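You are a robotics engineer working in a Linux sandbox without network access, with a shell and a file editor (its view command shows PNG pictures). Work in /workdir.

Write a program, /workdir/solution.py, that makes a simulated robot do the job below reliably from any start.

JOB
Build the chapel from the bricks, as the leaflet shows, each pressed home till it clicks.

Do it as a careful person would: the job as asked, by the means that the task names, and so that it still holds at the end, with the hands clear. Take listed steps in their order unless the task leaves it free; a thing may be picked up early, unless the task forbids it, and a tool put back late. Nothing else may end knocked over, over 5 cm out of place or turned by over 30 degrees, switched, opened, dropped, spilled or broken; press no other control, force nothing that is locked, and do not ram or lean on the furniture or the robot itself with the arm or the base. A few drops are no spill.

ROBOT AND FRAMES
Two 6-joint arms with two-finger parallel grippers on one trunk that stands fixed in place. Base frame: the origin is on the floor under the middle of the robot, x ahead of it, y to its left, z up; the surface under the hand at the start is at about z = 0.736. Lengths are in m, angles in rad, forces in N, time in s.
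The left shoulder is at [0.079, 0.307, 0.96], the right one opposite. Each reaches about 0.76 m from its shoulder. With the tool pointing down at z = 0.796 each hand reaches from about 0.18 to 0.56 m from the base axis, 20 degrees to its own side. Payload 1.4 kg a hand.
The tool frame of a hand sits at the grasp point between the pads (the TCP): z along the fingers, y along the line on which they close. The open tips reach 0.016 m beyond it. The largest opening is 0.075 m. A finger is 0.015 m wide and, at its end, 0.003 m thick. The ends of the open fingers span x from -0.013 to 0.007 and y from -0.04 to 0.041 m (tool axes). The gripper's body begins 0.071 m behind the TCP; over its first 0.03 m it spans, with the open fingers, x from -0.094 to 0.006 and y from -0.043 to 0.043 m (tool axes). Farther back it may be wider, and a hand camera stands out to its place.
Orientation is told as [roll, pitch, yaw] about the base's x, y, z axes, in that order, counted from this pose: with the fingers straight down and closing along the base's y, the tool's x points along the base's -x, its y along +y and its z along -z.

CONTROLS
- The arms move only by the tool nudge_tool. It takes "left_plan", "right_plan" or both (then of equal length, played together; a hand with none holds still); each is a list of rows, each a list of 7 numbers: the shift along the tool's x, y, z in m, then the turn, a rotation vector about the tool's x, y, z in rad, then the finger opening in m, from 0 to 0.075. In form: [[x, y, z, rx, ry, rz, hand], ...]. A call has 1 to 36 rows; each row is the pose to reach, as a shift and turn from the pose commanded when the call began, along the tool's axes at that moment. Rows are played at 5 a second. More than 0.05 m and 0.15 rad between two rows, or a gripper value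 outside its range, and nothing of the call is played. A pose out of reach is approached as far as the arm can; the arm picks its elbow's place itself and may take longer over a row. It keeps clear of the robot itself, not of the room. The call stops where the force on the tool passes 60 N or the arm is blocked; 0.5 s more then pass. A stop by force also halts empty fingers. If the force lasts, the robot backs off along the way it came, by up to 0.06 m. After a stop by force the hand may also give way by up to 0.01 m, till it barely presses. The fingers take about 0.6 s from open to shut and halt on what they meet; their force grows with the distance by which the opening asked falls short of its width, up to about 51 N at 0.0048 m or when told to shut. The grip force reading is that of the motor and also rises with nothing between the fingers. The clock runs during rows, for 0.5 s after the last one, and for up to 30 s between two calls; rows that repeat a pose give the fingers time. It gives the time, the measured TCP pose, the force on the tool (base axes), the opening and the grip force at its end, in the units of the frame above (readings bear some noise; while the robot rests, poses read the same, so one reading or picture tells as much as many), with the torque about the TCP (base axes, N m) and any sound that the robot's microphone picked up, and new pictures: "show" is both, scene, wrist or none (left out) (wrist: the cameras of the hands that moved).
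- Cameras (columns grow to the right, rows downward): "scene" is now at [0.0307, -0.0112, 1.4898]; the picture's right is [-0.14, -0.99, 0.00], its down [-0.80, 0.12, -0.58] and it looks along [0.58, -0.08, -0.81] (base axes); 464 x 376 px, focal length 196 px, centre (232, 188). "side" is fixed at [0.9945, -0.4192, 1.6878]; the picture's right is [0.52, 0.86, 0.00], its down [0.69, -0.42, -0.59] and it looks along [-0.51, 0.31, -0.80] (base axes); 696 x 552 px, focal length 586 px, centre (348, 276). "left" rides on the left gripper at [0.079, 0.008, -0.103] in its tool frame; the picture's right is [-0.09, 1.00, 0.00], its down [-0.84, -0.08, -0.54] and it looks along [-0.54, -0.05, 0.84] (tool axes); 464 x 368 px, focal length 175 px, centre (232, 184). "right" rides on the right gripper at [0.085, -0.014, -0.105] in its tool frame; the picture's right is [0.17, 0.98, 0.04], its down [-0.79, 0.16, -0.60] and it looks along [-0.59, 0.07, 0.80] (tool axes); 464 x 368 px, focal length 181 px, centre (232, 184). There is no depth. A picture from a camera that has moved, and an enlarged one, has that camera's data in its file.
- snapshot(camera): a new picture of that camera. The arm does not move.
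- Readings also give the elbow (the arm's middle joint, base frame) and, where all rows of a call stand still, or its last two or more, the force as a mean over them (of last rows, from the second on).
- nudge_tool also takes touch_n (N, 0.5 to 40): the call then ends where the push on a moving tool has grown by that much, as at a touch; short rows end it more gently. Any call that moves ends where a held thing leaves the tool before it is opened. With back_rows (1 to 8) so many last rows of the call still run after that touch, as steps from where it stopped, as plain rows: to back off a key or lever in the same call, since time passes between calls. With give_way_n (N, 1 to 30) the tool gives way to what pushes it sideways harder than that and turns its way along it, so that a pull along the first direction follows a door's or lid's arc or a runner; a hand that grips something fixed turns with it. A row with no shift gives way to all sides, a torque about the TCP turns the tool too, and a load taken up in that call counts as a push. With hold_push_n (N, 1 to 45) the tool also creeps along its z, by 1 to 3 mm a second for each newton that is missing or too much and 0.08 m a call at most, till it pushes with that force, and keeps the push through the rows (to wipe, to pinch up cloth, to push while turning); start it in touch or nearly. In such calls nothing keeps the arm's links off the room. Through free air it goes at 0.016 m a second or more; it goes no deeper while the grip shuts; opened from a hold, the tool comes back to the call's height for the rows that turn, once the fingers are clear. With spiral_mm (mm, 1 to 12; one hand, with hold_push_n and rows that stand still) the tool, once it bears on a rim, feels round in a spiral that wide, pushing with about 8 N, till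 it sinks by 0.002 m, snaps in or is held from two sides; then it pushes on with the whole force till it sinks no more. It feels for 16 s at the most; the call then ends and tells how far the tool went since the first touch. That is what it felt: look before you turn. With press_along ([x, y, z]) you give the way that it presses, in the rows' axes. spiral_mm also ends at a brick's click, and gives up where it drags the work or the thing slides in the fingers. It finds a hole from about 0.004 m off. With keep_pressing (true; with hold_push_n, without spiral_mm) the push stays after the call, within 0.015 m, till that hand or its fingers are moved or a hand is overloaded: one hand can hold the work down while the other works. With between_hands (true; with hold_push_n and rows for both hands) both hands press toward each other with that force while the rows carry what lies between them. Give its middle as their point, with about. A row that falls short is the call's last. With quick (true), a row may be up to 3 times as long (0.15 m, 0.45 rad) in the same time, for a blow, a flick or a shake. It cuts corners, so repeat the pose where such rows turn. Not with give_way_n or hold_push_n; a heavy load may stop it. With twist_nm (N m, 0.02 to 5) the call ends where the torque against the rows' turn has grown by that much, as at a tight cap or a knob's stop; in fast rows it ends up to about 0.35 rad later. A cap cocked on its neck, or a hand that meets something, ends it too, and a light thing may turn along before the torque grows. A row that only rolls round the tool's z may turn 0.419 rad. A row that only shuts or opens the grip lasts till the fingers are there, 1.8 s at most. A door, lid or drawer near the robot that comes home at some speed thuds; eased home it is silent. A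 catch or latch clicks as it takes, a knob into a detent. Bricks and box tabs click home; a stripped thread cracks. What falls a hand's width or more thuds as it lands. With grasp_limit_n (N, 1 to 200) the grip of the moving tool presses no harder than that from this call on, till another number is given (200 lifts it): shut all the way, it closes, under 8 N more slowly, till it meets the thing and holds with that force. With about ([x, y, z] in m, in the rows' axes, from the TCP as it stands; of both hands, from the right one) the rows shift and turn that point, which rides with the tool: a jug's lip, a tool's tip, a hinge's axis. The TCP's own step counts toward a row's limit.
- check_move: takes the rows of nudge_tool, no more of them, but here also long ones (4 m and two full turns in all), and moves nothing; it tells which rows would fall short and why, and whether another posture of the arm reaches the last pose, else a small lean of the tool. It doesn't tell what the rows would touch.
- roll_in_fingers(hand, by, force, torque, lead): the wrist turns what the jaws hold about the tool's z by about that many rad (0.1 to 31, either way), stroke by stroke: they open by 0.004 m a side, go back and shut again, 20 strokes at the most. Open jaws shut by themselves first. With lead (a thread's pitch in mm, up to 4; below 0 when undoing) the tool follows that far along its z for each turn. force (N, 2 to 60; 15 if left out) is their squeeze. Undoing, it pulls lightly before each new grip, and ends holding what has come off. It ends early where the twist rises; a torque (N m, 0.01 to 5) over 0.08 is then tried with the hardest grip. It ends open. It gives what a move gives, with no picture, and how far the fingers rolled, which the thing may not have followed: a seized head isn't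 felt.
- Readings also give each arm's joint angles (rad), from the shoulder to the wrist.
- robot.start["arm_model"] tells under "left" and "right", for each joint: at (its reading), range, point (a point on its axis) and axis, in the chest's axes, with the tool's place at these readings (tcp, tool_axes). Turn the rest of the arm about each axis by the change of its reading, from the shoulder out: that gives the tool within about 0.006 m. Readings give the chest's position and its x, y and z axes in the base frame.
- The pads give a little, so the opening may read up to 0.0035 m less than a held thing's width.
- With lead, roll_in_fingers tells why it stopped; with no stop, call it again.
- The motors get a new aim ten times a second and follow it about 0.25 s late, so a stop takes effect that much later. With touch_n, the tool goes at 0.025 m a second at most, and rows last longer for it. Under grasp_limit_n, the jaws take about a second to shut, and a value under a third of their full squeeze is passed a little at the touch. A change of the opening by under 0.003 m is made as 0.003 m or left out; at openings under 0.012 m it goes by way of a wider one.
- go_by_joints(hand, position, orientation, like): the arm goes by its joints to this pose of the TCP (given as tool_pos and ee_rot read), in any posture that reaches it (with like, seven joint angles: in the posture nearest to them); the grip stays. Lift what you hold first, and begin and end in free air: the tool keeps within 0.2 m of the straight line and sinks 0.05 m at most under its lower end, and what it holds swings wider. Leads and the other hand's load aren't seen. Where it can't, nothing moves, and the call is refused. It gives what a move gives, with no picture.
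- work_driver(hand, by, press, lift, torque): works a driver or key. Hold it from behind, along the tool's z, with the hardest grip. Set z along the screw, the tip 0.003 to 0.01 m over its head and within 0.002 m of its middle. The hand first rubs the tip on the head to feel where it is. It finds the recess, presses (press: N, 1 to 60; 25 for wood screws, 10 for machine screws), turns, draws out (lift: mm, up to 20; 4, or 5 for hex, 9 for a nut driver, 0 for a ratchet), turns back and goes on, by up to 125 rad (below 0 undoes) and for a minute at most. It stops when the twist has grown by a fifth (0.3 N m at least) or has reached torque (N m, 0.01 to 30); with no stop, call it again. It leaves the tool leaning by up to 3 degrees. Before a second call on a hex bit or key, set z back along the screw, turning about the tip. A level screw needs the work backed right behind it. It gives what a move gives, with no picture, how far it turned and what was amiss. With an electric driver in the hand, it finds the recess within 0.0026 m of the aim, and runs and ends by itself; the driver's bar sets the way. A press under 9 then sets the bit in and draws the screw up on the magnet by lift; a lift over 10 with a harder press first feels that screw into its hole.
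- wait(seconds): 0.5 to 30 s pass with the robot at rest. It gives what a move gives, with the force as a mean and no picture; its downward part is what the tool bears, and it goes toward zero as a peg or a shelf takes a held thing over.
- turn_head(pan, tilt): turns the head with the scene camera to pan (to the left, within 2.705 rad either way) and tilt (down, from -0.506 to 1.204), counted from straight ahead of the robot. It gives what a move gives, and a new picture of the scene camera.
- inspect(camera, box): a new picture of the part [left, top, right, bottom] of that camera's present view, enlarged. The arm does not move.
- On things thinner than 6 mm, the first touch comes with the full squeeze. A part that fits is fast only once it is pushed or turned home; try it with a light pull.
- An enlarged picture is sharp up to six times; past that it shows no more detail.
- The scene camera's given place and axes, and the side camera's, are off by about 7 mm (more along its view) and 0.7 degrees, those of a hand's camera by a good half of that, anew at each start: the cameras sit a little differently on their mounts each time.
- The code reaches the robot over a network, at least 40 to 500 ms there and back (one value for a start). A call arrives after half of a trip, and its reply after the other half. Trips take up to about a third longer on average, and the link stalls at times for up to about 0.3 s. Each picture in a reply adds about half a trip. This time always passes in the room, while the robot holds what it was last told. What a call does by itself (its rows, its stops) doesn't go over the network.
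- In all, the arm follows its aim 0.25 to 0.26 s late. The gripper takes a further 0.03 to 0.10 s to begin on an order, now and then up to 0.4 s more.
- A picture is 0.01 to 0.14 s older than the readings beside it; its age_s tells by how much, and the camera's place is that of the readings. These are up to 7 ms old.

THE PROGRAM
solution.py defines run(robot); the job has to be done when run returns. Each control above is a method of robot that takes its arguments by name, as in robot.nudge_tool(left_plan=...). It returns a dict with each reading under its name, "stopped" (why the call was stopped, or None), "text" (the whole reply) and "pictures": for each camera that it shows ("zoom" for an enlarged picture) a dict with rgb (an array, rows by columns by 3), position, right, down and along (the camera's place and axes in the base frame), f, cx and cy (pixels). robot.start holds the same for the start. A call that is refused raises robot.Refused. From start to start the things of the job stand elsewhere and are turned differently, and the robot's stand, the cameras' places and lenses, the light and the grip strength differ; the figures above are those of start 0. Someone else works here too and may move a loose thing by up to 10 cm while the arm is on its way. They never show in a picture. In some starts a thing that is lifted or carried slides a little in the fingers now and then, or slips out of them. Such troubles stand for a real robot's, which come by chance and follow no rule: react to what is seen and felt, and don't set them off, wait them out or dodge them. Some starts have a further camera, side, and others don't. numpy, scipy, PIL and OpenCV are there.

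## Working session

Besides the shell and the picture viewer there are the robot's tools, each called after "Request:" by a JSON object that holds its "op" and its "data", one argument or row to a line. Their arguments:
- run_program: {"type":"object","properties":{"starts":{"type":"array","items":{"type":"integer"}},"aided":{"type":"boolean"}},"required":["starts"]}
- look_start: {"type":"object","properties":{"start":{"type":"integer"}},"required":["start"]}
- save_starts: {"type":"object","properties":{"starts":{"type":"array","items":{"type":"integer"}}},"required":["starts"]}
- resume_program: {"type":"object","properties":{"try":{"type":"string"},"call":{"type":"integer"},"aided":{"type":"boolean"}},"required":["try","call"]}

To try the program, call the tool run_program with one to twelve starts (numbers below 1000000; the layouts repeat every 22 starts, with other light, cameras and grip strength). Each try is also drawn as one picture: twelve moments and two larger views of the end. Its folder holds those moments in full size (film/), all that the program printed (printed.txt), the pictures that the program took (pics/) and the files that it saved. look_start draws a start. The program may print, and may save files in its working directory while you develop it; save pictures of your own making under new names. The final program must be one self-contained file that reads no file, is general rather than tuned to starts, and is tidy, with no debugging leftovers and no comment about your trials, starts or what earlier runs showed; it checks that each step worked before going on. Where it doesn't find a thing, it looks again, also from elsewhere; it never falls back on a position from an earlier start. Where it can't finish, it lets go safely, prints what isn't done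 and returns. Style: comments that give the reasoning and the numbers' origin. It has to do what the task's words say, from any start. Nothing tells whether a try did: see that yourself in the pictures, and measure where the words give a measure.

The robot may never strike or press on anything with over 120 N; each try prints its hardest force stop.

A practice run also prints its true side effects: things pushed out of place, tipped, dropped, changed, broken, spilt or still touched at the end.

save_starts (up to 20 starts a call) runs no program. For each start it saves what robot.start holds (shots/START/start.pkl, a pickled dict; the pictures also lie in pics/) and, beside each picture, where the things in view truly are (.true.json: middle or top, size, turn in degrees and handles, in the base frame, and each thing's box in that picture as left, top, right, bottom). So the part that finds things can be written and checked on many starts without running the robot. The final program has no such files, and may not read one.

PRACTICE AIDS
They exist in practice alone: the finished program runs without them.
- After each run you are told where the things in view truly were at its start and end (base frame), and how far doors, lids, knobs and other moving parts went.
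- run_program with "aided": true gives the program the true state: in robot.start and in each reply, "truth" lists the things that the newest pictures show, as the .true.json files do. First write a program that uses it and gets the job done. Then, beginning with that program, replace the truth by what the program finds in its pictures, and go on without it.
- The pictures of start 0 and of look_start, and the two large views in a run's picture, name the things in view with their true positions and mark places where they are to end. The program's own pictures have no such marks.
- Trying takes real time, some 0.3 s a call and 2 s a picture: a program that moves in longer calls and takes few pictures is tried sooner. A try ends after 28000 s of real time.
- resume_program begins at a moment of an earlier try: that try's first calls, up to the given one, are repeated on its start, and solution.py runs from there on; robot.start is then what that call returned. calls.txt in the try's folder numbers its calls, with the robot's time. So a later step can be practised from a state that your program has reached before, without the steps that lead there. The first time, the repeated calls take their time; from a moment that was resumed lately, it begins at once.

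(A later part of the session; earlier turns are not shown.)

View /workdir/tmp/a.png

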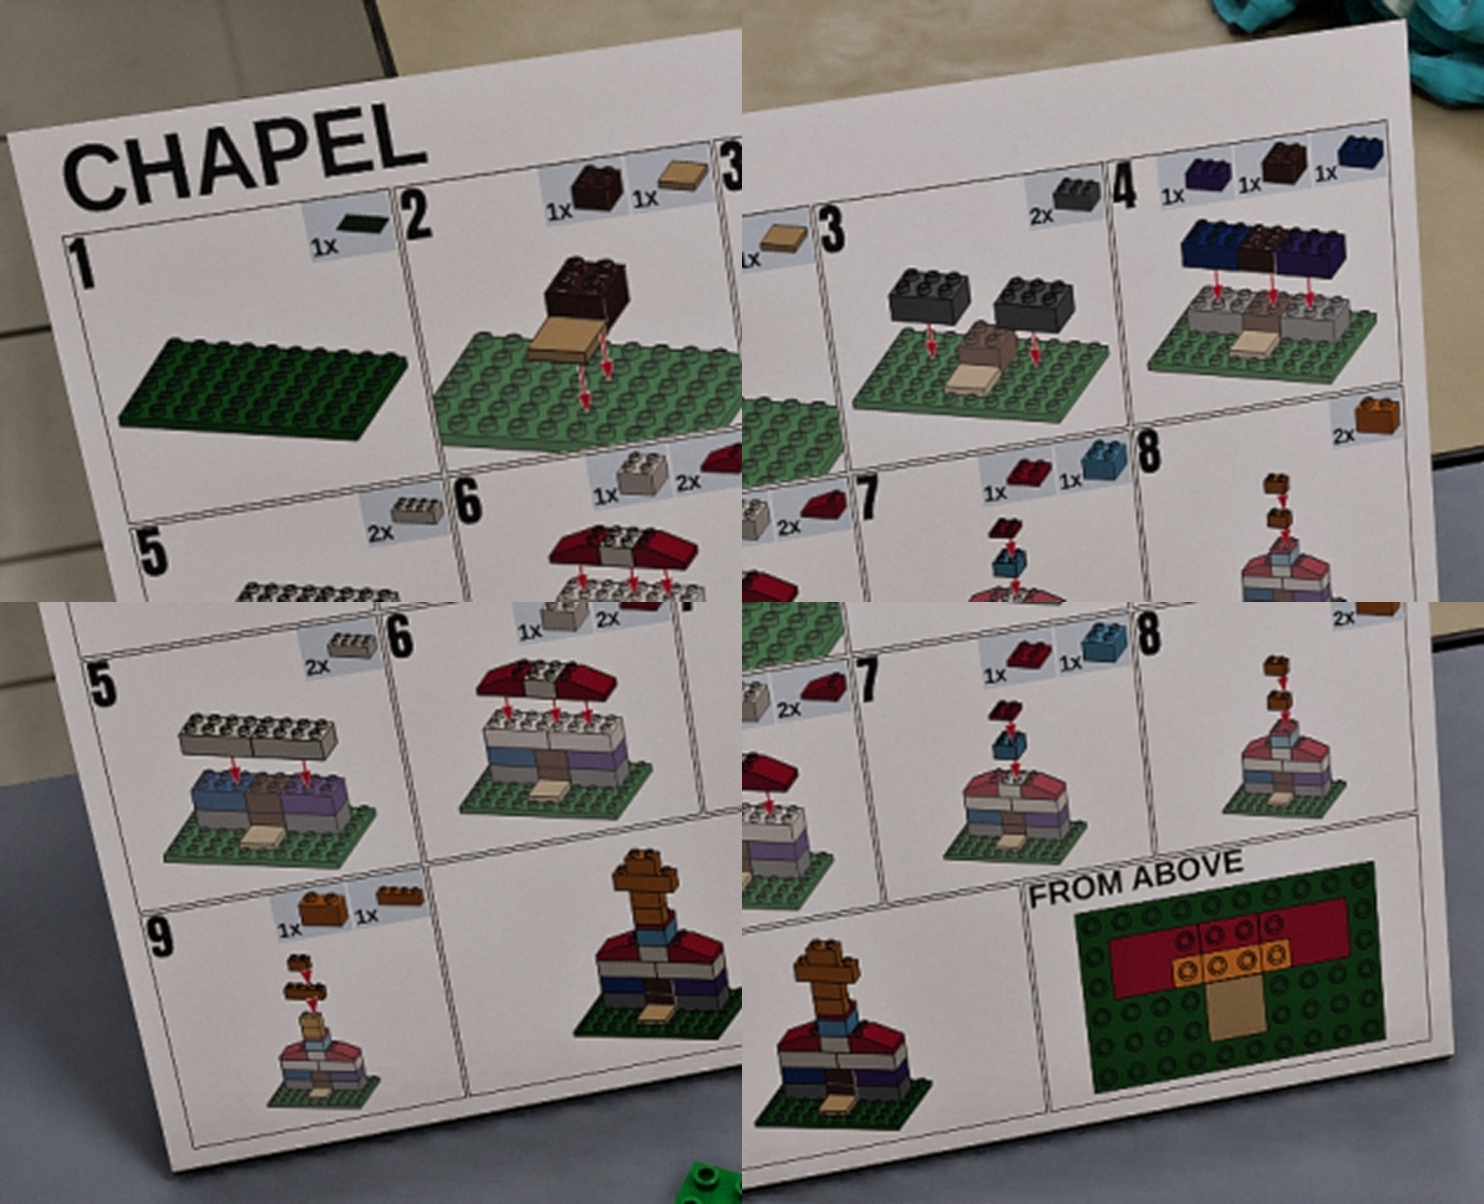

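View /workdir/tmp/b.png

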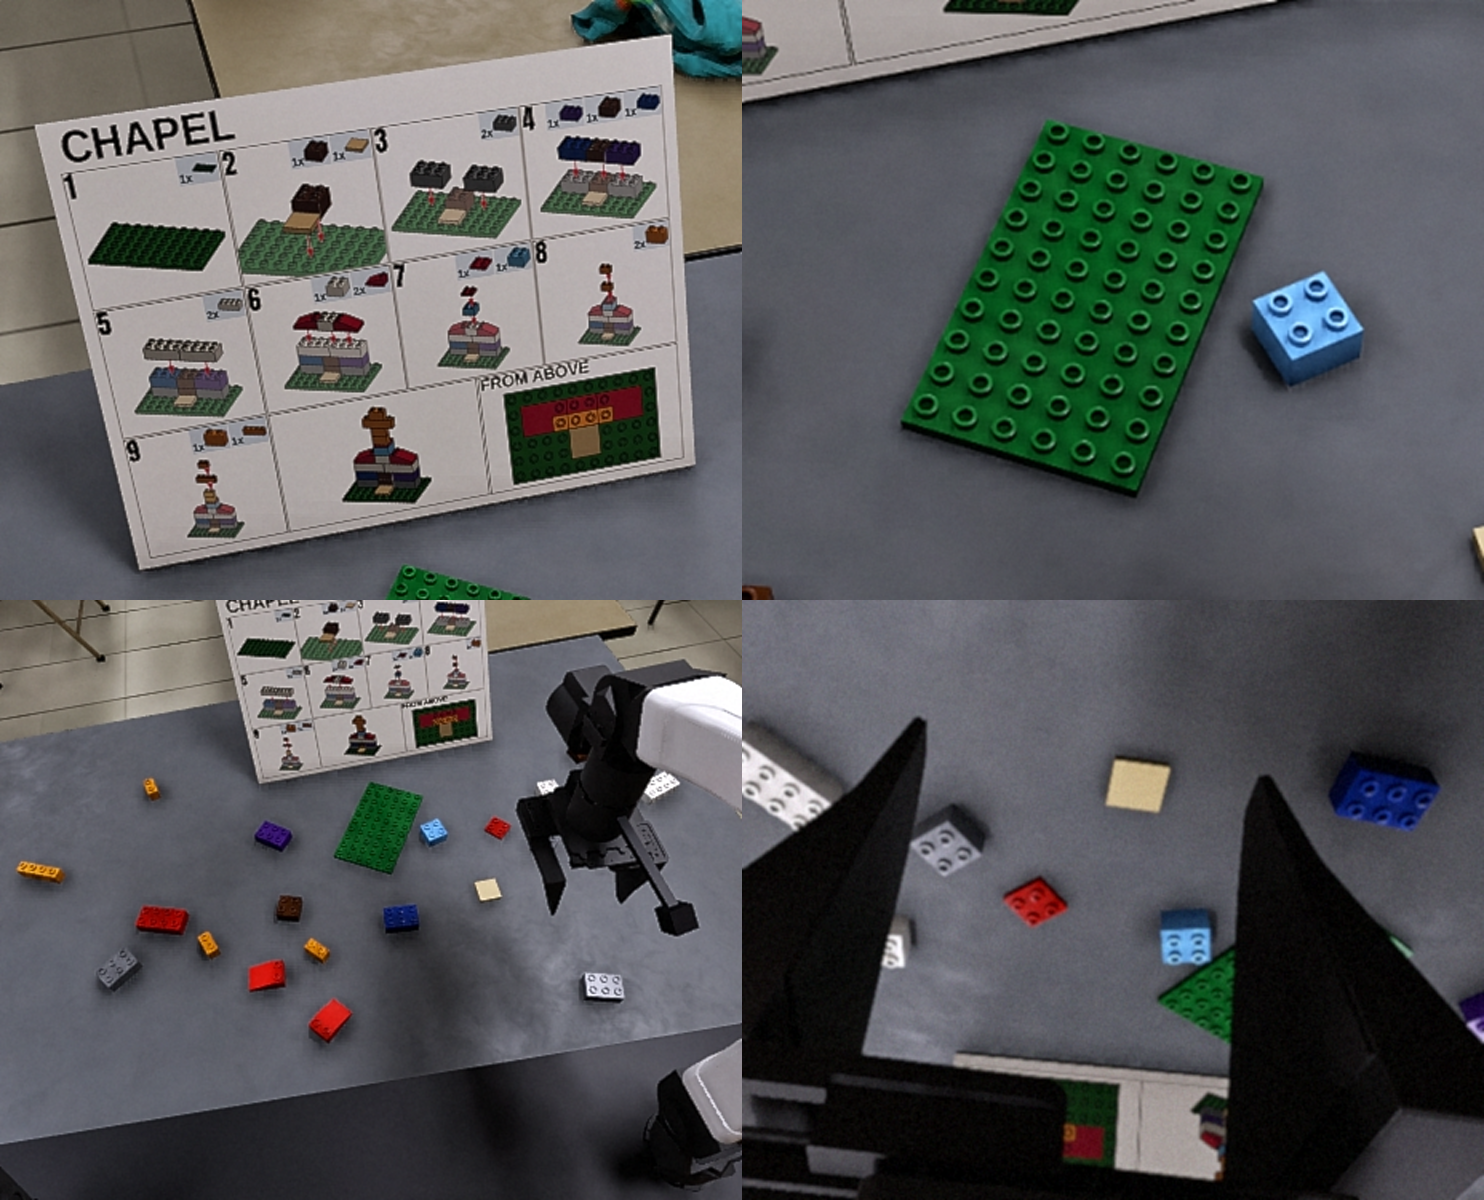

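```bash
cd /workdir; cat > tmp/stat.py <<'E'
import json,glob,pickle,numpy as np,collections
names=collections.Counter()
for s in list(range(26))+[44,45]:
    th={}
    for f in glob.glob(f'shots/{s}/pics/*.true.json'):
        for t in json.load(open(f))['things']:
            th[(t['name'],tuple(t['centre']))]=t
    d=pickle.load(open(f'shots/{s}/start.pkl','rb'))
    pl=[t for t in th.values() if 'base' in t['name']]
    rs=[min(np.hypot(t['centre'][0]-.06,t['centre'][1]-.3),np.hypot(t['centre'][0]-.06,t['centre'][1]+.3)) for t in th.values()]
    print(s,len(th),list(d['pictures']),[(t['centre'],t['yaw']) for t in pl],'tilts',set(t['tilt'] for t in th.values()),'r',np.round(sorted(rs),2)[[0,1,-4,-3,-2,-1]], 'f',d['pictures']['scene']['f'],d['pictures']['left']['f'],d['pictures']['right']['f'])
    for t in th.values(): names[(t['name'],tuple(t['size']))]+=1
for k,v in names.items(): print(k,v)
E
python3 tmp/stat.py
```

```text
0 16 ['scene', 'right', 'left', 'side'] [([0.572, -0.075, 0.741], -28.0)] tilts {0} r [0.2  0.32 0.55 0.56 0.57 0.63] f 195.7 174.8 181.1
1 16 ['scene', 'right', 'left', 'side'] [([0.509, -0.04, 0.743], -104.0)] tilts {0} r [0.19 0.3  0.58 0.61 0.63 0.65] f 217.3 175.3 208.7
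2 16 ['scene', 'right', 'left', 'side'] [([0.422, 0.015, 0.751], 93.0)] tilts {0} r [0.25 0.27 0.53 0.57 0.6  0.61] f 222.9 173.5 180.6
3 16 ['scene', 'right', 'left', 'side'] [([0.504, -0.147, 0.737], 100.0)] tilts {0} r [0.26 0.29 0.56 0.58 0.66 0.67] f 200.8 199.3 196.6
4 16 ['scene', 'right', 'left', 'side'] [([0.375, 0.171, 0.74], 162.0)] tilts {0} r [0.26 0.34 0.63 0.63 0.63 0.67] f 224.6 205.5 192.0
5 16 ['scene', 'right', 'left', 'side'] [([0.462, -0.058, 0.753], 164.0)] tilts {0} r [0.3  0.31 0.55 0.63 0.65 0.66] f 189.3 210.7 184.6
6 16 ['scene', 'right', 'left', 'side'] [([0.322, -0.058, 0.748], -136.0)] tilts {0} r [0.18 0.31 0.56 0.57 0.57 0.6 ] f 223.9 191.2 204.8
7 16 ['scene', 'right', 'left', 'side'] [([0.498, 0.095, 0.754], 74.0)] tilts {0} r [0.23 0.25 0.56 0.56 0.6  0.65] f 191.3 198.2 208.5
8 16 ['scene', 'right', 'left', 'side'] [([0.536, -0.143, 0.746], 99.0)] tilts {0} r [0.21 0.36 0.62 0.63 0.66 0.72] f 229.0 177.9 187.4
9 16 ['scene', 'right', 'left', 'side'] [([0.348, -0.049, 0.738], -143.0)] tilts {0} r [0.22 0.24 0.53 0.55 0.57 0.67] f 223.8 194.9 190.6
10 16 ['scene', 'right', 'left', 'side'] [([0.457, -0.04, 0.746], 95.0)] tilts {0} r [0.23 0.25 0.54 0.56 0.61 0.66] f 197.7 181.2 193.7
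11 16 ['scene', 'right', 'left', 'side'] [([0.624, -0.023, 0.755], 116.0)] tilts {0} r [0.29 0.35 0.63 0.64 0.72 0.73] f 181.3 202.9 176.1
12 16 ['scene', 'right', 'left', 'side'] [([0.505, 0.018, 0.738], 141.0)] tilts {0} r [0.28 0.29 0.57 0.58 0.64 0.66] f 223.8 194.2 201.4
13 16 ['scene', 'right', 'left', 'side'] [([0.607, 0.058, 0.746], -177.0)] tilts {0} r [0.19 0.26 0.59 0.6  0.63 0.65] f 175.3 208.8 213.0
14 16 ['scene', 'right', 'left', 'side'] [([0.293, -0.137, 0.749], 148.0)] tilts {0} r [0.22 0.28 0.54 0.57 0.61 0.61] f 180.9 169.8 206.4
15 16 ['scene', 'right', 'left', 'side'] [([0.464, -0.041, 0.737], 66.0)] tilts {0} r [0.24 0.28 0.56 0.59 0.6  0.63] f 223.6 187.4 174.0
16 16 ['scene', 'right', 'left', 'side'] [([0.344, -0.069, 0.75], -118.0)] tilts {0} r [0.29 0.35 0.58 0.6  0.65 0.73] f 230.9 189.0 180.1
17 16 ['scene', 'right', 'left', 'side'] [([0.442, -0.087, 0.746], -100.0)] tilts {0} r [0.29 0.31 0.6  0.61 0.61 0.69] f 176.0 196.8 180.5
18 16 ['scene', 'right', 'left', 'side'] [([0.593, -0.12, 0.742], 163.0)] tilts {0} r [0.23 0.26 0.5  0.52 0.56 0.65] f 220.4 175.1 184.2
19 16 ['scene', 'right', 'left', 'side'] [([0.523, -0.159, 0.742], -28.0)] tilts {0} r [0.2  0.23 0.56 0.59 0.61 0.66] f 183.3 203.7 182.8
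20 16 ['scene', 'right', 'left', 'side'] [([0.453, -0.031, 0.749], 74.0)] tilts {0} r [0.24 0.33 0.55 0.58 0.6  0.67] f 201.6 211.9 189.1
21 16 ['scene', 'right', 'left', 'side'] [([0.463, -0.053, 0.739], 116.0)] tilts {0} r [0.21 0.24 0.53 0.54 0.6  0.62] f 178.2 170.7 202.6
22 16 ['scene', 'right', 'left', 'side'] [([0.572, -0.075, 0.741], -28.0)] tilts {0} r [0.2  0.32 0.55 0.56 0.57 0.63] f 177.3 196.8 195.4
23 16 ['scene', 'right', 'left', 'side'] [([0.509, -0.04, 0.743], -104.0)] tilts {0} r [0.19 0.3  0.58 0.61 0.63 0.65] f 185.5 171.8 171.5
24 16 ['scene', 'right', 'left', 'side'] [([0.422, 0.015, 0.751], 93.0)] tilts {0} r [0.25 0.27 0.53 0.57 0.6  0.61] f 205.9 180.4 183.1
25 16 ['scene', 'right', 'left', 'side'] [([0.504, -0.147, 0.737], 100.0)] tilts {0} r [0.26 0.29 0.56 0.58 0.66 0.67] f 204.6 175.7 193.6
44 16 ['scene', 'right', 'left', 'side'] [([0.572, -0.075, 0.741], -28.0)] tilts {0} r [0.2  0.32 0.55 0.56 0.57 0.63] f 221.3 208.9 174.0
45 16 ['scene', 'right', 'left', 'side'] [([0.509, -0.04, 0.743], -104.0)] tilts {0} r [0.19 0.3  0.58 0.61 0.63 0.65] f 176.0 179.0 214.3
('green base plate', (0.16, 0.096, 0.011)) 28
('beige two-by-two building tile', (0.032, 0.032, 0.006)) 28
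('brown two-by-two brick', (0.032, 0.032, 0.023)) 56
('grey two-by-three brick', (0.048, 0.032, 0.023)) 56
('blue two-by-three brick', (0.048, 0.032, 0.023)) 28
('purple two-by-three brick', (0.048, 0.032, 0.023)) 28
('white two-by-four brick', (0.064, 0.032, 0.023)) 56
('red two-by-three sloped brick', (0.048, 0.032, 0.023)) 56
('white two-by-two brick', (0.032, 0.032, 0.023)) 28
('light blue two-by-two brick', (0.032, 0.032, 0.023)) 28
('red two-by-two building plate', (0.032, 0.032, 0.011)) 28
('yellow one-by-two brick', (0.032, 0.016, 0.023)) 28
```

```bash
cd /workdir; mkdir -p dev; cat > tmp/k.py <<'E'
import pickle,numpy as np
from scipy.spatial.transform import Rotation as Ro
np.set_printoptions(precision=4,suppress=True,linewidth=150)
def fk(m,q):
    R=np.eye(3);p=np.zeros(3)
    pts=[]
    for i in range(7):
        a=np.array(m['axis'][i]);c=np.array(m['point'][i])
        pts.append((R@c+p,R@a))
        if not a.any(): continue
        Ri=Ro.from_rotvec(a/np.linalg.norm(a)*(q[i]-m['at'][i])).as_matrix()
        p=p+R@(c-Ri@c);R=R@Ri
    return R@np.array(m['tool_axes']).T,R@m['tcp']+p,pts
for s in [0,1,2,3,22]:
    d=pickle.load(open(f'shots/{s}/start.pkl','rb'))
    for h in ('left','right'):
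        m=d['arm_model'][h]
        R,p,pts=fk(m,[0,0,0,np.pi/2,np.pi/2,np.pi/2,0])
        if s<2:
            print(s,h,p,R.ravel())
            for c,a in pts: print('   ',c,a)
        Rt=Ro.from_euler('xyz',d[h+'_ee_rot']).as_matrix()@np.diag([-1,1,-1.])
        c=d['pictures'][h]
        print(s,h,'tcp',p,'cam',Rt.T@(c['position']-d[h+'_tool_pos']),Rt.T@c['along'],Rt.T@c['right'],d['chest position'])
for s in range(22):
    d=pickle.load(open(f'shots/{s}/start.pkl','rb'))
    o=[]
    for h in ('left','right'):
        Rt=Ro.from_euler('xyz',d[h+'_ee_rot']).as_matrix()@np.diag([-1,1,-1.])
        c=d['pictures'][h]
        o+=[Rt.T@(c['position']-d[h+'_tool_pos']),Rt.T@c['along'],d[h+'_tool_pos']]
    print(s,*[np.round(x,3) for x in o],d['pictures']['scene']['position'])
E
python3 tmp/k.py
```

```text
0 left [0.281  0.3    0.0837] [-1.      0.0001  0.0002  0.      1.      0.     -0.0001  0.     -1.    ]
    [ 0.06    0.3    -0.0409] [ 0.  0. -1.]
    [ 0.08  0.3  -0.  ] [-0.  1.  0.]
    [0.08 0.3  0.  ] [0. 0. 0.]
    [0.08  0.3   0.264] [-0.  1.  0.]
    [0.3249 0.2999 0.324 ] [-0.  1.  0.]
    [0.3645 0.3    0.2501] [ 1.     -0.      0.0001]
    [0.325  0.3    0.2147] [-0.0002 -0.      1.    ]
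0 left tcp [0.281  0.3    0.0837] cam [ 0.0785  0.0073 -0.1032] [-0.5414 -0.0455  0.8396] [-0.0876  0.9961 -0.0025] [0.0001, -0.0, 0.96]
0 right [ 0.281  -0.3     0.0838] [-1.      0.     -0.0001  0.0001  1.      0.      0.0001  0.0001 -1.    ]
    [ 0.06   -0.3    -0.0409] [0. 0. 1.]
    [ 0.08 -0.3  -0.  ] [0.0001 0.9999 0.    ]
    [ 0.08 -0.3  -0.  ] [0. 0. 0.]
    [ 0.0799 -0.3     0.264 ] [ 0.0001  0.9999 -0.    ]
    [ 0.325 -0.3    0.324] [ 0.0001  0.9999 -0.    ]
    [ 0.3645 -0.3     0.25  ] [-1.      0.0001  0.0002]
    [ 0.325  -0.3     0.2147] [-0.0001  0.     -1.    ]
0 right tcp [ 0.281  -0.3     0.0838] cam [ 0.085  -0.0139 -0.1054] [-0.5935  0.0734  0.8015] [0.1727 0.9842 0.0378] [0.0001, -0.0, 0.96]
1 left [0.281  0.3    0.0837] [-1.      0.     -0.0002  0.      1.      0.      0.0002  0.     -1.    ]
    [ 0.06    0.3    -0.0409] [ 0.  0. -1.]
    [0.08 0.3  0.  ] [0. 1. 0.]
    [0.08 0.3  0.  ] [0. 0. 0.]
    [0.08  0.3   0.264] [0. 1. 0.]
    [0.325 0.3   0.324] [0. 1. 0.]
    [0.3645 0.3    0.25  ] [ 1.     -0.0001 -0.0001]
    [0.325  0.3    0.2147] [ 0.0002 -0.      1.    ]
1 left tcp [0.281  0.3    0.0837] cam [ 0.0854  0.0039 -0.1056] [-0.638  -0.0138  0.7698] [-0.0762  0.996  -0.0453] [0.0, 0.0001, 0.9602]
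1 right [ 0.281  -0.3     0.0837] [-1.      0.0002  0.0001  0.0002  1.     -0.     -0.0002  0.     -1.    ]
    [ 0.06   -0.3    -0.0409] [0. 0. 1.]
    [ 0.08 -0.3   0.  ] [0.0001 1.     0.    ]
    [ 0.08 -0.3   0.  ] [0. 0. 0.]
    [ 0.08  -0.3    0.264] [ 0.0001  1.     -0.    ]
    [ 0.325 -0.3    0.324] [ 0.0001  1.     -0.    ]
    [ 0.3644 -0.3001  0.25  ] [-1.      0.0001 -0.0002]
    [ 0.325  -0.3     0.2147] [ 0.0001 -0.     -1.    ]
1 right tcp [ 0.281  -0.3     0.0837] cam [ 0.0833 -0.0026 -0.1074] [-0.596   0.1029  0.7963] [ 0.04    0.9944 -0.0985] [0.0, 0.0001, 0.9602]
2 left tcp [0.281  0.3    0.0838] cam [ 0.0819  0.0034 -0.1053] [-0.5655 -0.122   0.8157] [-0.2077  0.9782  0.0022] [0.0001, 0.0001, 0.9599]
2 right tcp [ 0.2811 -0.3001  0.0837] cam [ 0.0862 -0.0055 -0.1068] [-0.65    0.0415  0.7589] [0.1251 0.9907 0.0531] [0.0001, 0.0001, 0.9599]
3 left tcp [0.281  0.3    0.0837] cam [ 0.0855  0.0067 -0.1077] [-0.6584 -0.0776  0.7487] [-0.1819  0.9815 -0.0582] [0.0, -0.0001, 0.9601]
3 right tcp [ 0.281  -0.3     0.0837] cam [ 0.0783 -0.0077 -0.1048] [-0.5663  0.0141  0.8241] [0.0538 0.9984 0.0199] [0.0, -0.0001, 0.9601]
22 left tcp [0.281  0.3    0.0837] cam [ 0.0771  0.0089 -0.104 ] [-0.6693 -0.0481  0.7414] [-0.0384  0.9988  0.0302] [-0.0, 0.0002, 0.96]
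22 right tcp [ 0.281  -0.3     0.0837] cam [ 0.089  -0.0077 -0.1078] [-0.6454  0.0787  0.7598] [0.1867 0.9808 0.0572] [-0.0, 0.0002, 0.96]
0 [ 0.078  0.007 -0.103] [-0.541 -0.046  0.84 ] [0.374 0.448 0.95 ] [ 0.085 -0.014 -0.105] [-0.594  0.073  0.802] [ 0.293 -0.266  0.948] [ 0.0307 -0.0112  1.4898]
1 [ 0.085  0.004 -0.106] [-0.638 -0.014  0.77 ] [0.323 0.071 0.954] [ 0.083 -0.003 -0.107] [-0.596  0.103  0.796] [ 0.324 -0.225  1.004] [ 0.0227 -0.0139  1.4818]
2 [ 0.082  0.003 -0.105] [-0.566 -0.122  0.816] [0.274 0.442 0.976] [ 0.086 -0.006 -0.107] [-0.65   0.041  0.759] [ 0.297 -0.152  0.986] [0.0207 0.0065 1.4791]
3 [ 0.086  0.007 -0.108] [-0.658 -0.078  0.749] [0.375 0.444 0.947] [ 0.078 -0.008 -0.105] [-0.566  0.014  0.824] [ 0.316 -0.234  0.995] [ 0.0227 -0.0025  1.4806]
4 [ 0.082  0.004 -0.107] [-0.592 -0.085  0.801] [0.269 0.58  0.949] [ 0.084 -0.008 -0.106] [-0.556 -0.017  0.831] [ 0.371 -0.457  0.949] [0.0155 0.025  1.4785]
5 [ 0.085  0.002 -0.105] [-0.655 -0.024  0.756] [0.258 0.459 0.958] [ 0.084 -0.003 -0.107] [-0.635 -0.006  0.772] [ 0.353 -0.173  0.96 ] [0.0315 0.0092 1.4903]
6 [ 0.082  0.006 -0.103] [-0.564  0.007  0.826] [0.351 0.188 0.956] [ 0.077 -0.008 -0.103] [-0.616  0.106  0.781] [ 0.308 -0.134  0.956] [0.0212 0.0059 1.4795]
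7 [ 0.081  0.002 -0.107] [-0.627 -0.084  0.775] [0.229 0.494 0.96 ] [ 0.089 -0.006 -0.108] [-0.559  0.102  0.823] [ 0.283 -0.427  0.958] [0.0098 0.0225 1.4735]
8 [ 0.081  0.008 -0.108] [-0.609 -0.109  0.786] [0.264 0.069 0.998] [ 0.08  -0.009 -0.106] [-0.578  0.058  0.814] [ 0.298 -0.557  0.957] [ 0.0257 -0.0118  1.4845]
9 [ 0.083  0.014 -0.107] [-0.661 -0.082  0.746] [0.314 0.344 0.943] [ 0.082 -0.006 -0.107] [-0.661  0.121  0.741] [ 0.283 -0.372  0.945] [ 0.0186 -0.0207  1.4797]
10 [ 0.082  0.005 -0.108] [-0.572 -0.067  0.817] [0.334 0.217 0.952] [ 0.082 -0.007 -0.104] [-0.654  0.045  0.755] [ 0.279 -0.436  0.972] [0.0327 0.0037 1.4913]
11 [ 0.083  0.006 -0.108] [-0.556 -0.03   0.83 ] [0.304 0.134 1.003] [ 0.078 -0.012 -0.103] [-0.649  0.055  0.759] [ 0.275 -0.441  0.96 ] [0.0346 0.006  1.494 ]
12 [ 0.087  0.006 -0.107] [-0.602 -0.02   0.798] [0.323 0.527 0.949] [ 0.086 -0.013 -0.104] [-0.628  0.113  0.77 ] [ 0.263 -0.459  0.98 ] [0.0342 0.0031 1.4932]
13 [ 0.082  0.002 -0.108] [-0.595 -0.039  0.803] [0.286 0.417 0.951] [ 0.085 -0.011 -0.104] [-0.605 -0.007  0.796] [ 0.312 -0.241  1.016] [ 0.0235 -0.0004  1.4813]
14 [ 0.079  0.013 -0.105] [-0.563 -0.07   0.824] [0.312 0.117 0.986] [ 0.086 -0.004 -0.106] [-0.542  0.052  0.839] [ 0.334 -0.208  0.958] [ 0.0214 -0.01    1.48  ]
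15 [ 0.076  0.011 -0.104] [-0.563 -0.078  0.823] [0.312 0.111 0.944] [ 0.085 -0.008 -0.108] [-0.641  0.004  0.768] [ 0.298 -0.149  1.003] [ 0.023  -0.0076  1.4812]
16 [ 0.08   0.008 -0.108] [-0.558  0.008  0.83 ] [0.309 0.122 0.958] [ 0.084 -0.003 -0.106] [-0.603  0.053  0.796] [ 0.345 -0.193  0.958] [ 0.0203 -0.0225  1.4817]
17 [ 0.083  0.012 -0.106] [-0.67  -0.066  0.74 ] [0.315 0.102 0.978] [ 0.084 -0.003 -0.105] [-0.605  0.095  0.79 ] [ 0.325 -0.525  0.955] [ 0.0166 -0.0186  1.4565]
18 [ 0.078  0.003 -0.106] [-0.659 -0.016  0.752] [0.302 0.389 0.984] [ 0.087 -0.007 -0.107] [-0.568  0.085  0.818] [ 0.325 -0.263  0.949] [ 0.0202 -0.0302  1.4846]
19 [ 0.081  0.006 -0.108] [-0.607 -0.106  0.788] [0.361 0.162 0.951] [ 0.086 -0.007 -0.105] [-0.556  0.043  0.83 ] [ 0.315 -0.533  0.951] [ 0.0164 -0.0177  1.4772]
20 [ 0.085  0.014 -0.107] [-0.675 -0.004  0.737] [0.309 0.123 0.957] [ 0.086 -0.012 -0.107] [-0.56   0.098  0.822] [ 0.345 -0.191  0.955] [ 0.0222 -0.0036  1.4802]
21 [ 0.081  0.005 -0.107] [-0.584 -0.003  0.811] [0.349 0.184 0.947] [ 0.084 -0.004 -0.105] [-0.666  0.124  0.736] [ 0.307 -0.125  0.947] [ 0.019  -0.011   1.4781]
```

```bash
cd /workdir; cat > dev/kin.py <<'E'
import numpy as np
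from scipy.spatial.transform import Rotation as Rot
DOWN=np.diag([-1.,1,-1])
SIDE={'left':1,'right':-1}
def rx(a): return Rot.from_rotvec([a,0,0]).as_matrix()
def ry(a): return Rot.from_rotvec([0,a,0]).as_matrix()
def rz(a): return Rot.from_rotvec([0,0,a]).as_matrix()
def rpy2R(r): return Rot.from_euler('xyz',r).as_matrix()@DOWN
def R2rpy(R): return Rot.from_matrix(R@DOWN).as_euler('xyz')
UPPER=0.264; FORE=np.hypot(.245,.06); FORE_A=np.arctan2(.06,.245)
def ik(hand,R,p):
    """returns (q6, stretch): q = azimuth, shoulder, elbow, wrist pitch, wrist side, roll (right arm's signs)"""
    w=p-0.044*R[:,0]-0.1663*R[:,2]-np.array([.06,.3*SIDE[hand],.96])
    az=np.arctan2(w[1],w[0])
    L=rz(-az)@R@DOWN
    a,b,c=Rot.from_matrix(L).as_euler('YXZ')
    r=np.hypot(w[0],w[1])-0.02+0.074*np.sin(a); z=w[2]+0.074*np.cos(a)
    d=np.hypot(r,z)
    ce=np.clip((d*d-UPPER**2-FORE**2)/(2*UPPER*FORE),-1,1)
    e=np.arccos(ce)
    q2=np.arctan2(r,z)-np.arctan2(FORE*np.sin(e),UPPER+FORE*ce)
    q3=e+FORE_A
    q4=a-q2-q3+np.pi
    return np.array([az,q2,q3,q4,np.pi/2-b,-c]),d
if __name__=='__main__':
    import pickle
    np.set_printoptions(precision=3,suppress=True)
    for s in (0,1,4):
        d=pickle.load(open(f'/workdir/shots/{s}/start.pkl','rb'))
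        for h in SIDE:
            print(h,ik(h,rpy2R(d[h+'_ee_rot']),np.array(d[h+'_tool_pos'])),d[h+'_joint angles'])
E
python3 dev/kin.py
cat > solution.py <<'E'
import numpy as np, time, os, sys, pickle
sys.path.insert(0,'/workdir/dev')
from kin import *
def run(robot):
    log=[]
    t0=time.time()
    for h,s in SIDE.items():
        r=robot.go_by_joints(hand=h,position=[0.12,s*0.57,1.0],orientation=[0,0,s*1.35])
        print(r['text'], time.time()-t0)
    r=robot.turn_head(pan=0,tilt=0.95); log.append(r)
    print(r['text'], time.time()-t0)
    c=r['pictures']['scene']
    def proj(p):
        d=np.array(p)-c['position']; return np.array([c['cx']+c['f']*d@c['right']/(d@c['along']),c['cy']+c['f']*d@c['down']/(d@c['along'])])
    for x in (0.30,0.62):
        for y in (0.45,0.15,-0.15,-0.45):
            P=np.array([proj([x+a,y+b,0.75]) for a in (-.18,.18) for b in (-.17,.17)])
            b=[int(v) for v in (max(0,P[:,0].min()),max(0,P[:,1].min()),min(464,P[:,0].max()),min(376,P[:,1].max()))]
            r=robot.inspect(camera='scene',box=b); log.append(r)
            print(b,r['text'],len(r['truth']),time.time()-t0)
    P=np.array([proj([x,y,z]) for x,z in ((0.68,0.75),(0.85,1.08)) for y in (-.35,.35)])
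    b=[int(v) for v in (max(0,P[:,0].min()),max(0,P[:,1].min()),min(464,P[:,0].max()),min(376,P[:,1].max()))]
    r=robot.inspect(camera='scene',box=b); log.append(r)
    pickle.dump(log,open('log.pkl','wb'))
E
```

```text
left (array([0.385, 0.432, 1.414, 1.273, 1.552, 0.368]), np.float64(0.42991705828851556)) [-0.386, 0.431, 0.0, 1.415, 1.274, 1.59, -0.367]
right (array([0.119, 0.026, 1.927, 1.179, 1.565, 0.114]), np.float64(0.3433364347684725)) [0.119, 0.026, 0.0, 1.925, 1.18, 1.566, 0.115]
left (array([-0.635,  0.424,  1.414,  1.29 ,  1.59 , -0.616]), np.float64(0.42982690175031496)) [0.635, 0.424, 0.0, 1.415, 1.29, 1.553, 0.616]
right (array([0.229, 0.165, 1.548, 1.416, 1.552, 0.222]), np.float64(0.4097459179218456)) [0.229, 0.166, 0.0, 1.548, 1.417, 1.553, 0.223]
left (array([0.833, 0.389, 1.48 , 1.247, 1.559, 0.814]), np.float64(0.4201735962932147)) [-0.833, 0.389, 0.0, 1.478, 1.248, 1.581, -0.815]
right (array([-0.415,  0.425,  1.425,  1.262,  1.576, -0.401]), np.float64(0.42836028057281167)) [-0.415, 0.426, 0.0, 1.424, 1.264, 1.576, -0.4]
```

Request:
{"op": "run_program", "data": {
  "starts": [11],
  "aided": true
}}

```text
start 11: the program ran to its end; ended at 9 s after 12 calls; force stops 0; side effects: none; picture: runs/004_start11/film.png
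truly, at the start (base frame, m): green base plate middle [0.624, -0.023, 0.755], turned 116.0 degrees; beige two-by-two building tile middle [0.415, -0.253, 0.753], turned 74.0 degrees; brown two-by-two brick middle [0.439, -0.376, 0.761], turned -164.0 degrees; grey two-by-three brick middle [0.562, -0.529, 0.761], turned -79.0 degrees; grey two-by-three brick middle [0.308, 0.152, 0.761], turned 107.0 degrees; blue two-by-three brick middle [0.598, -0.263, 0.761], turned 83.0 degrees; brown two-by-two brick middle [0.775, 0.197, 0.761], turned 44.0 degrees; purple two-by-three brick middle [0.791, 0.293, 0.761], turned -162.0 degrees; white two-by-four brick middle [0.448, -0.134, 0.761], turned -137.0 degrees; white two-by-four brick middle [0.402, -0.003, 0.761], turned -158.0 degrees; red two-by-three sloped brick middle [0.688, -0.44, 0.761], turned -95.0 degrees; white two-by-two brick middle [0.582, -0.358, 0.761], turned 173.0 degrees; red two-by-three sloped brick middle [0.382, 0.172, 0.761], turned -170.0 degrees; light blue two-by-two brick middle [0.475, -0.23, 0.761], turned 8.0 degrees; red two-by-two building plate middle [0.68, -0.191, 0.755], turned -24.0 degrees; yellow one-by-two brick middle [0.487, 0.317, 0.761], turned 24.0 degrees
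truly, at the end (base frame, m): green base plate middle [0.624, -0.023, 0.755], turned 116.0 degrees; beige two-by-two building tile middle [0.415, -0.253, 0.753], turned 74.0 degrees; brown two-by-two brick middle [0.439, -0.376, 0.761], turned -164.0 degrees; grey two-by-three brick middle [0.562, -0.529, 0.761], turned -79.0 degrees; grey two-by-three brick middle [0.308, 0.152, 0.761], turned 107.0 degrees; blue two-by-three brick middle [0.598, -0.263, 0.761], turned 83.0 degrees; brown two-by-two brick middle [0.775, 0.197, 0.761], turned 44.0 degrees; purple two-by-three brick middle [0.791, 0.293, 0.761], turned -162.0 degrees; white two-by-four brick middle [0.448, -0.134, 0.761], turned -137.0 degrees; white two-by-four brick middle [0.402, -0.003, 0.761], turned -158.0 degrees; red two-by-three sloped brick middle [0.688, -0.44, 0.761], turned -95.0 degrees; white two-by-two brick middle [0.582, -0.358, 0.761], turned 173.0 degrees; red two-by-three sloped brick middle [0.382, 0.172, 0.761], turned -170.0 degrees; light blue two-by-two brick middle [0.475, -0.23, 0.761], turned 8.0 degrees; red two-by-two building plate middle [0.68, -0.191, 0.755], turned -24.0 degrees; yellow one-by-two brick middle [0.487, 0.317, 0.761], turned 24.0 degrees
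749
right_finger_force: 0.0
right_joint angles: [-0.497, 0.115, 0.0, 1.789, 1.265, 1.578, -0.482]
right_elbow: [0.104, -0.3241, 1.2218]
chest position: [0.0001, -0.0001, 0.96]
chest axes: [[1.0, 0.0002, 0.0], [-0.0002, 1.0, 0.0], [0.0, 0.0, 1.0]]
head pan, tilt: [0.073, 0.895] 1.5429298877716064
t: 3.6
left_tool_pos: [0.1208, 0.5752, 0.9968]
left_ee_rot: [0.007, 0.001, 1.361]
left_wrist_force: [0.2, 1.8, 0.8]
left_torque: [0.04, 0.02, 0.01]
left_width: 0.0749
left_finger_force: 0.1
left_joint angles: [-1.351, 0.208, 0.0, 1.529, 1.407, 1.578, 0.01]
left_elbow: [0.0762, 0.3731, 1.2181]
right_tool_pos: [0.1168, -0.5714, 0.9994]
right_ee_rot: [-0.014, -0.023, -1.311]
right_wrist_force: [-0.8, 2.6, -1.0]
right_torque: [-0.05, 0.03, 0.07]
right_width: 0.0749
right_finger_force: 0.0
right_joint angles: [-1.349, 0.168, 0.0, 1.562, 1.388, 1.585, -0.038]
right_elbow: [0.0741, -0.363, 1.22]
chest position: [0.0001, -0.0001, 0.96]
chest axes: [[1.0, -0.0001, 0.0], [0.0001, 1.0, 0.0], [0.0, 0.0, 1.0]]
head pan, tilt: [0.073, 0.895] 2.606011390686035
t: 4.9
left_tool_pos: [0.1208, 0.5751, 0.9969]
left_ee_rot: [0.007, 0.001, 1.361]
left_wrist_force: [0.1, 1.3, 0.8]
left_torque: [0.04, 0.0, 0.03]
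left_width: 0.0749
left_finger_force: 0.0
left_joint angles: [-1.351, 0.209, 0.0, 1.527, 1.407, 1.578, 0.01]
left_elbow: [0.0762, 0.3731, 1.2181]
right_tool_pos: [0.1165, -0.5691, 0.9994]
right_ee_rot: [-0.014, -0.01, -1.332]
right_wrist_force: [0.0, 2.3, -2.0]
right_torque: [-0.07, 0.05, 0.03]
right_width: 0.0749
right_finger_force: 0.2
right_joint angles: [-1.353, 0.171, 0.0, 1.56, 1.4, 1.585, -0.019]
right_elbow: [0.0741, -0.363, 1.22]
chest position: [0.0001, -0.0001, 0.96]
chest axes: [[1.0, 0.0, 0.0], [0.0, 1.0, 0.0], [0.0, 0.0, 1.0]]
head pan, tilt: [-0.002, 0.948] 3.7634940147399902
[59, 202, 173, 288] 4.07 times; it has an f, cx and cy of its own 16 4.263156890869141
[143, 202, 237, 287] 4.42 times; it has an f, cx and cy of its own 16 4.756522178649902
[226, 202, 320, 287] 4.42 times; it has an f, cx and cy of its own 16 5.185236215591431
[290, 201, 404, 287] 4.07 times; it has an f, cx and cy of its own 16 5.644941329956055
[97, 154, 183, 209] 5.40 times; it has an f, cx and cy of its own 16 6.101970672607422
[162, 154, 236, 209] 6.27 times; it has an f, cx and cy of its own 16 6.559878826141357
[227, 154, 301, 209] 6.27 times; it has an f, cx and cy of its own 16 7.000903606414795
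[280, 154, 365, 209] 5.46 times; it has an f, cx and cy of its own 16 7.425341367721558
```

```bash
cd /workdir; python3 -c "
import cv2,numpy as np,glob
f=sorted(glob.glob('runs/004_start11/pics/*zoom*.png'))
ims=[cv2.imread(x) for x in f]
print([i.shape for i in ims])
cv2.imwrite('tmp/a.png',np.vstack([np.hstack(ims[4:8]),np.hstack(ims[0:4])]))
"
```

```text
[(376, 464, 3), (376, 464, 3), (376, 464, 3), (376, 464, 3), (376, 464, 3), (376, 464, 3), (376, 464, 3), (376, 464, 3), (376, 464, 3)]
```

View /workdir/tmp/a.png

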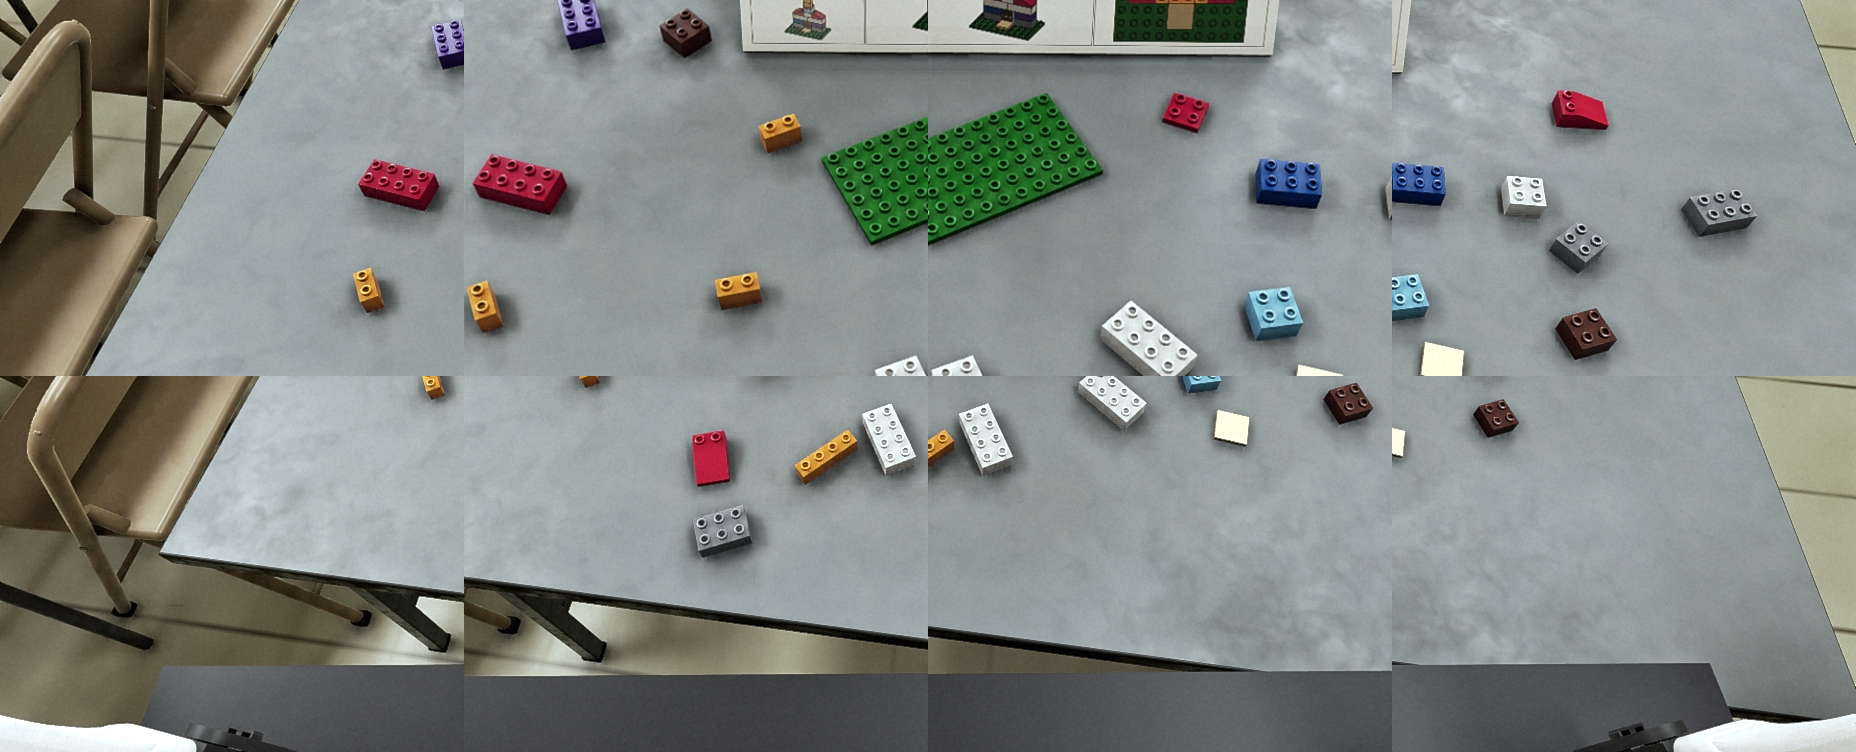

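View /workdir/runs/004_start11/film.png

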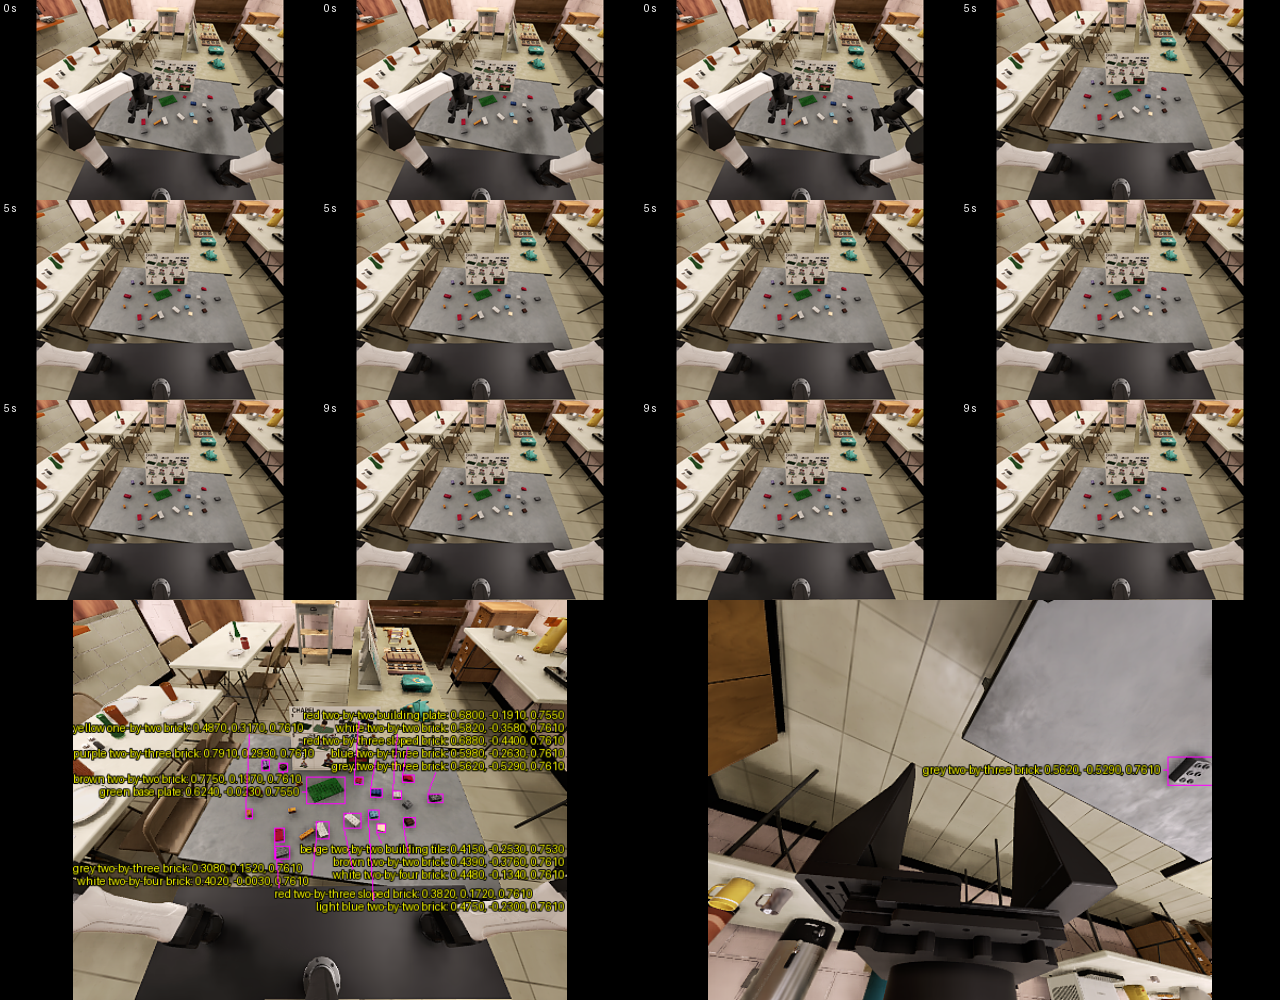

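```bash
cd /workdir; cat > dev/rec.py <<'E'
import pickle, numpy as np, time
class Rec:
    """wraps robot, logs every call and reply"""
    def __init__(s,robot):
        s._r=robot; s.start=robot.start; s.Refused=robot.Refused; s.log=[('start',{},robot.start)]
    def __getattr__(s,n):
        f=getattr(s._r,n)
        def g(**k):
            r=f(**k); s.log.append((n,k,r)); return r
        return g
    def save(s,name='log.pkl'): pickle.dump(s.log,open(name,'wb'))
def extra(r):
    keys=('t:','left_','right_','chest','head')
    return ' | '.join(l for l in r['text'].split('\n') if not l.startswith(keys))
E
cat > solution.py <<'E'
import numpy as np, time, os, sys, pickle
sys.path.insert(0,'/workdir/dev')
from kin import *
from rec import *
np.set_printoptions(precision=4,suppress=True,linewidth=170)
def run(robot):
    robot=Rec(robot)
    try: go(robot)
    finally: robot.save()
def go(robot):
    h='right'
    robot.go_by_joints(hand='left',position=[0.12,0.57,1.0],orientation=[0,0,1.35])
    def show(tag,r): print(tag,r['t'],np.array(r[h+'_tool_pos']),r[h+'_ee_rot'],r[h+'_wrist_force'],r[h+'_width'],r['stopped'],extra(r))
    def nud(rows,**k): return robot.nudge_tool(**{h+'_plan':rows},**k)
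    r=robot.go_by_joints(hand=h,position=[0.40,0.0,0.86],orientation=[0,0,0]); show('go',r)
    r=robot.wait(seconds=1); show('w',r)
    r=robot.wait(seconds=2); show('w',r)
    robot.snapshot(camera=h)
    robot.inspect(camera=h,box=[132,80,332,240])
    r=robot.go_by_joints(hand=h,position=[0.42,0.015,0.80],orientation=[0,0,0]); show('go',r)
    r=robot.wait(seconds=1); show('w',r)
    robot.snapshot(camera=h)
    robot.inspect(camera=h,box=[132,80,332,240])
    for w in (0.032,0.0):
        r=nud([[0,0,0,0,0,0,w]]*2); show('grip',r)
        robot.inspect(camera=h,box=[132,100,332,260])
        robot.inspect(camera=h,box=[192,130,272,195])
    for ax in range(3):
        for d in [1]*6+[-1]*10+[1]*4:
            v=[0]*7; v[ax]=d*0.001*(1 if ax<2 else -1)
            r=nud([v]*2); show(f'ax{ax} {d}',r)
    for d in [1]*4+[-1]*6+[1]*2:
        v=[0]*7; v[5]=d*0.015
        r=nud([v]*2); show(f'rz {d}',r)
    for yaw in (1.0,-0.6):
        r=robot.go_by_joints(hand=h,position=[0.40,0.0,0.84],orientation=[0,0,yaw]); show('go',r)
        robot.wait(seconds=1)
        robot.inspect(camera=h,box=[132,80,332,240])
    r=robot.check_move(**{h+'_plan':[[-0.3,0,0,0,0,0,0]]}); print(r['text'])
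E
```

```text
(no output)
```

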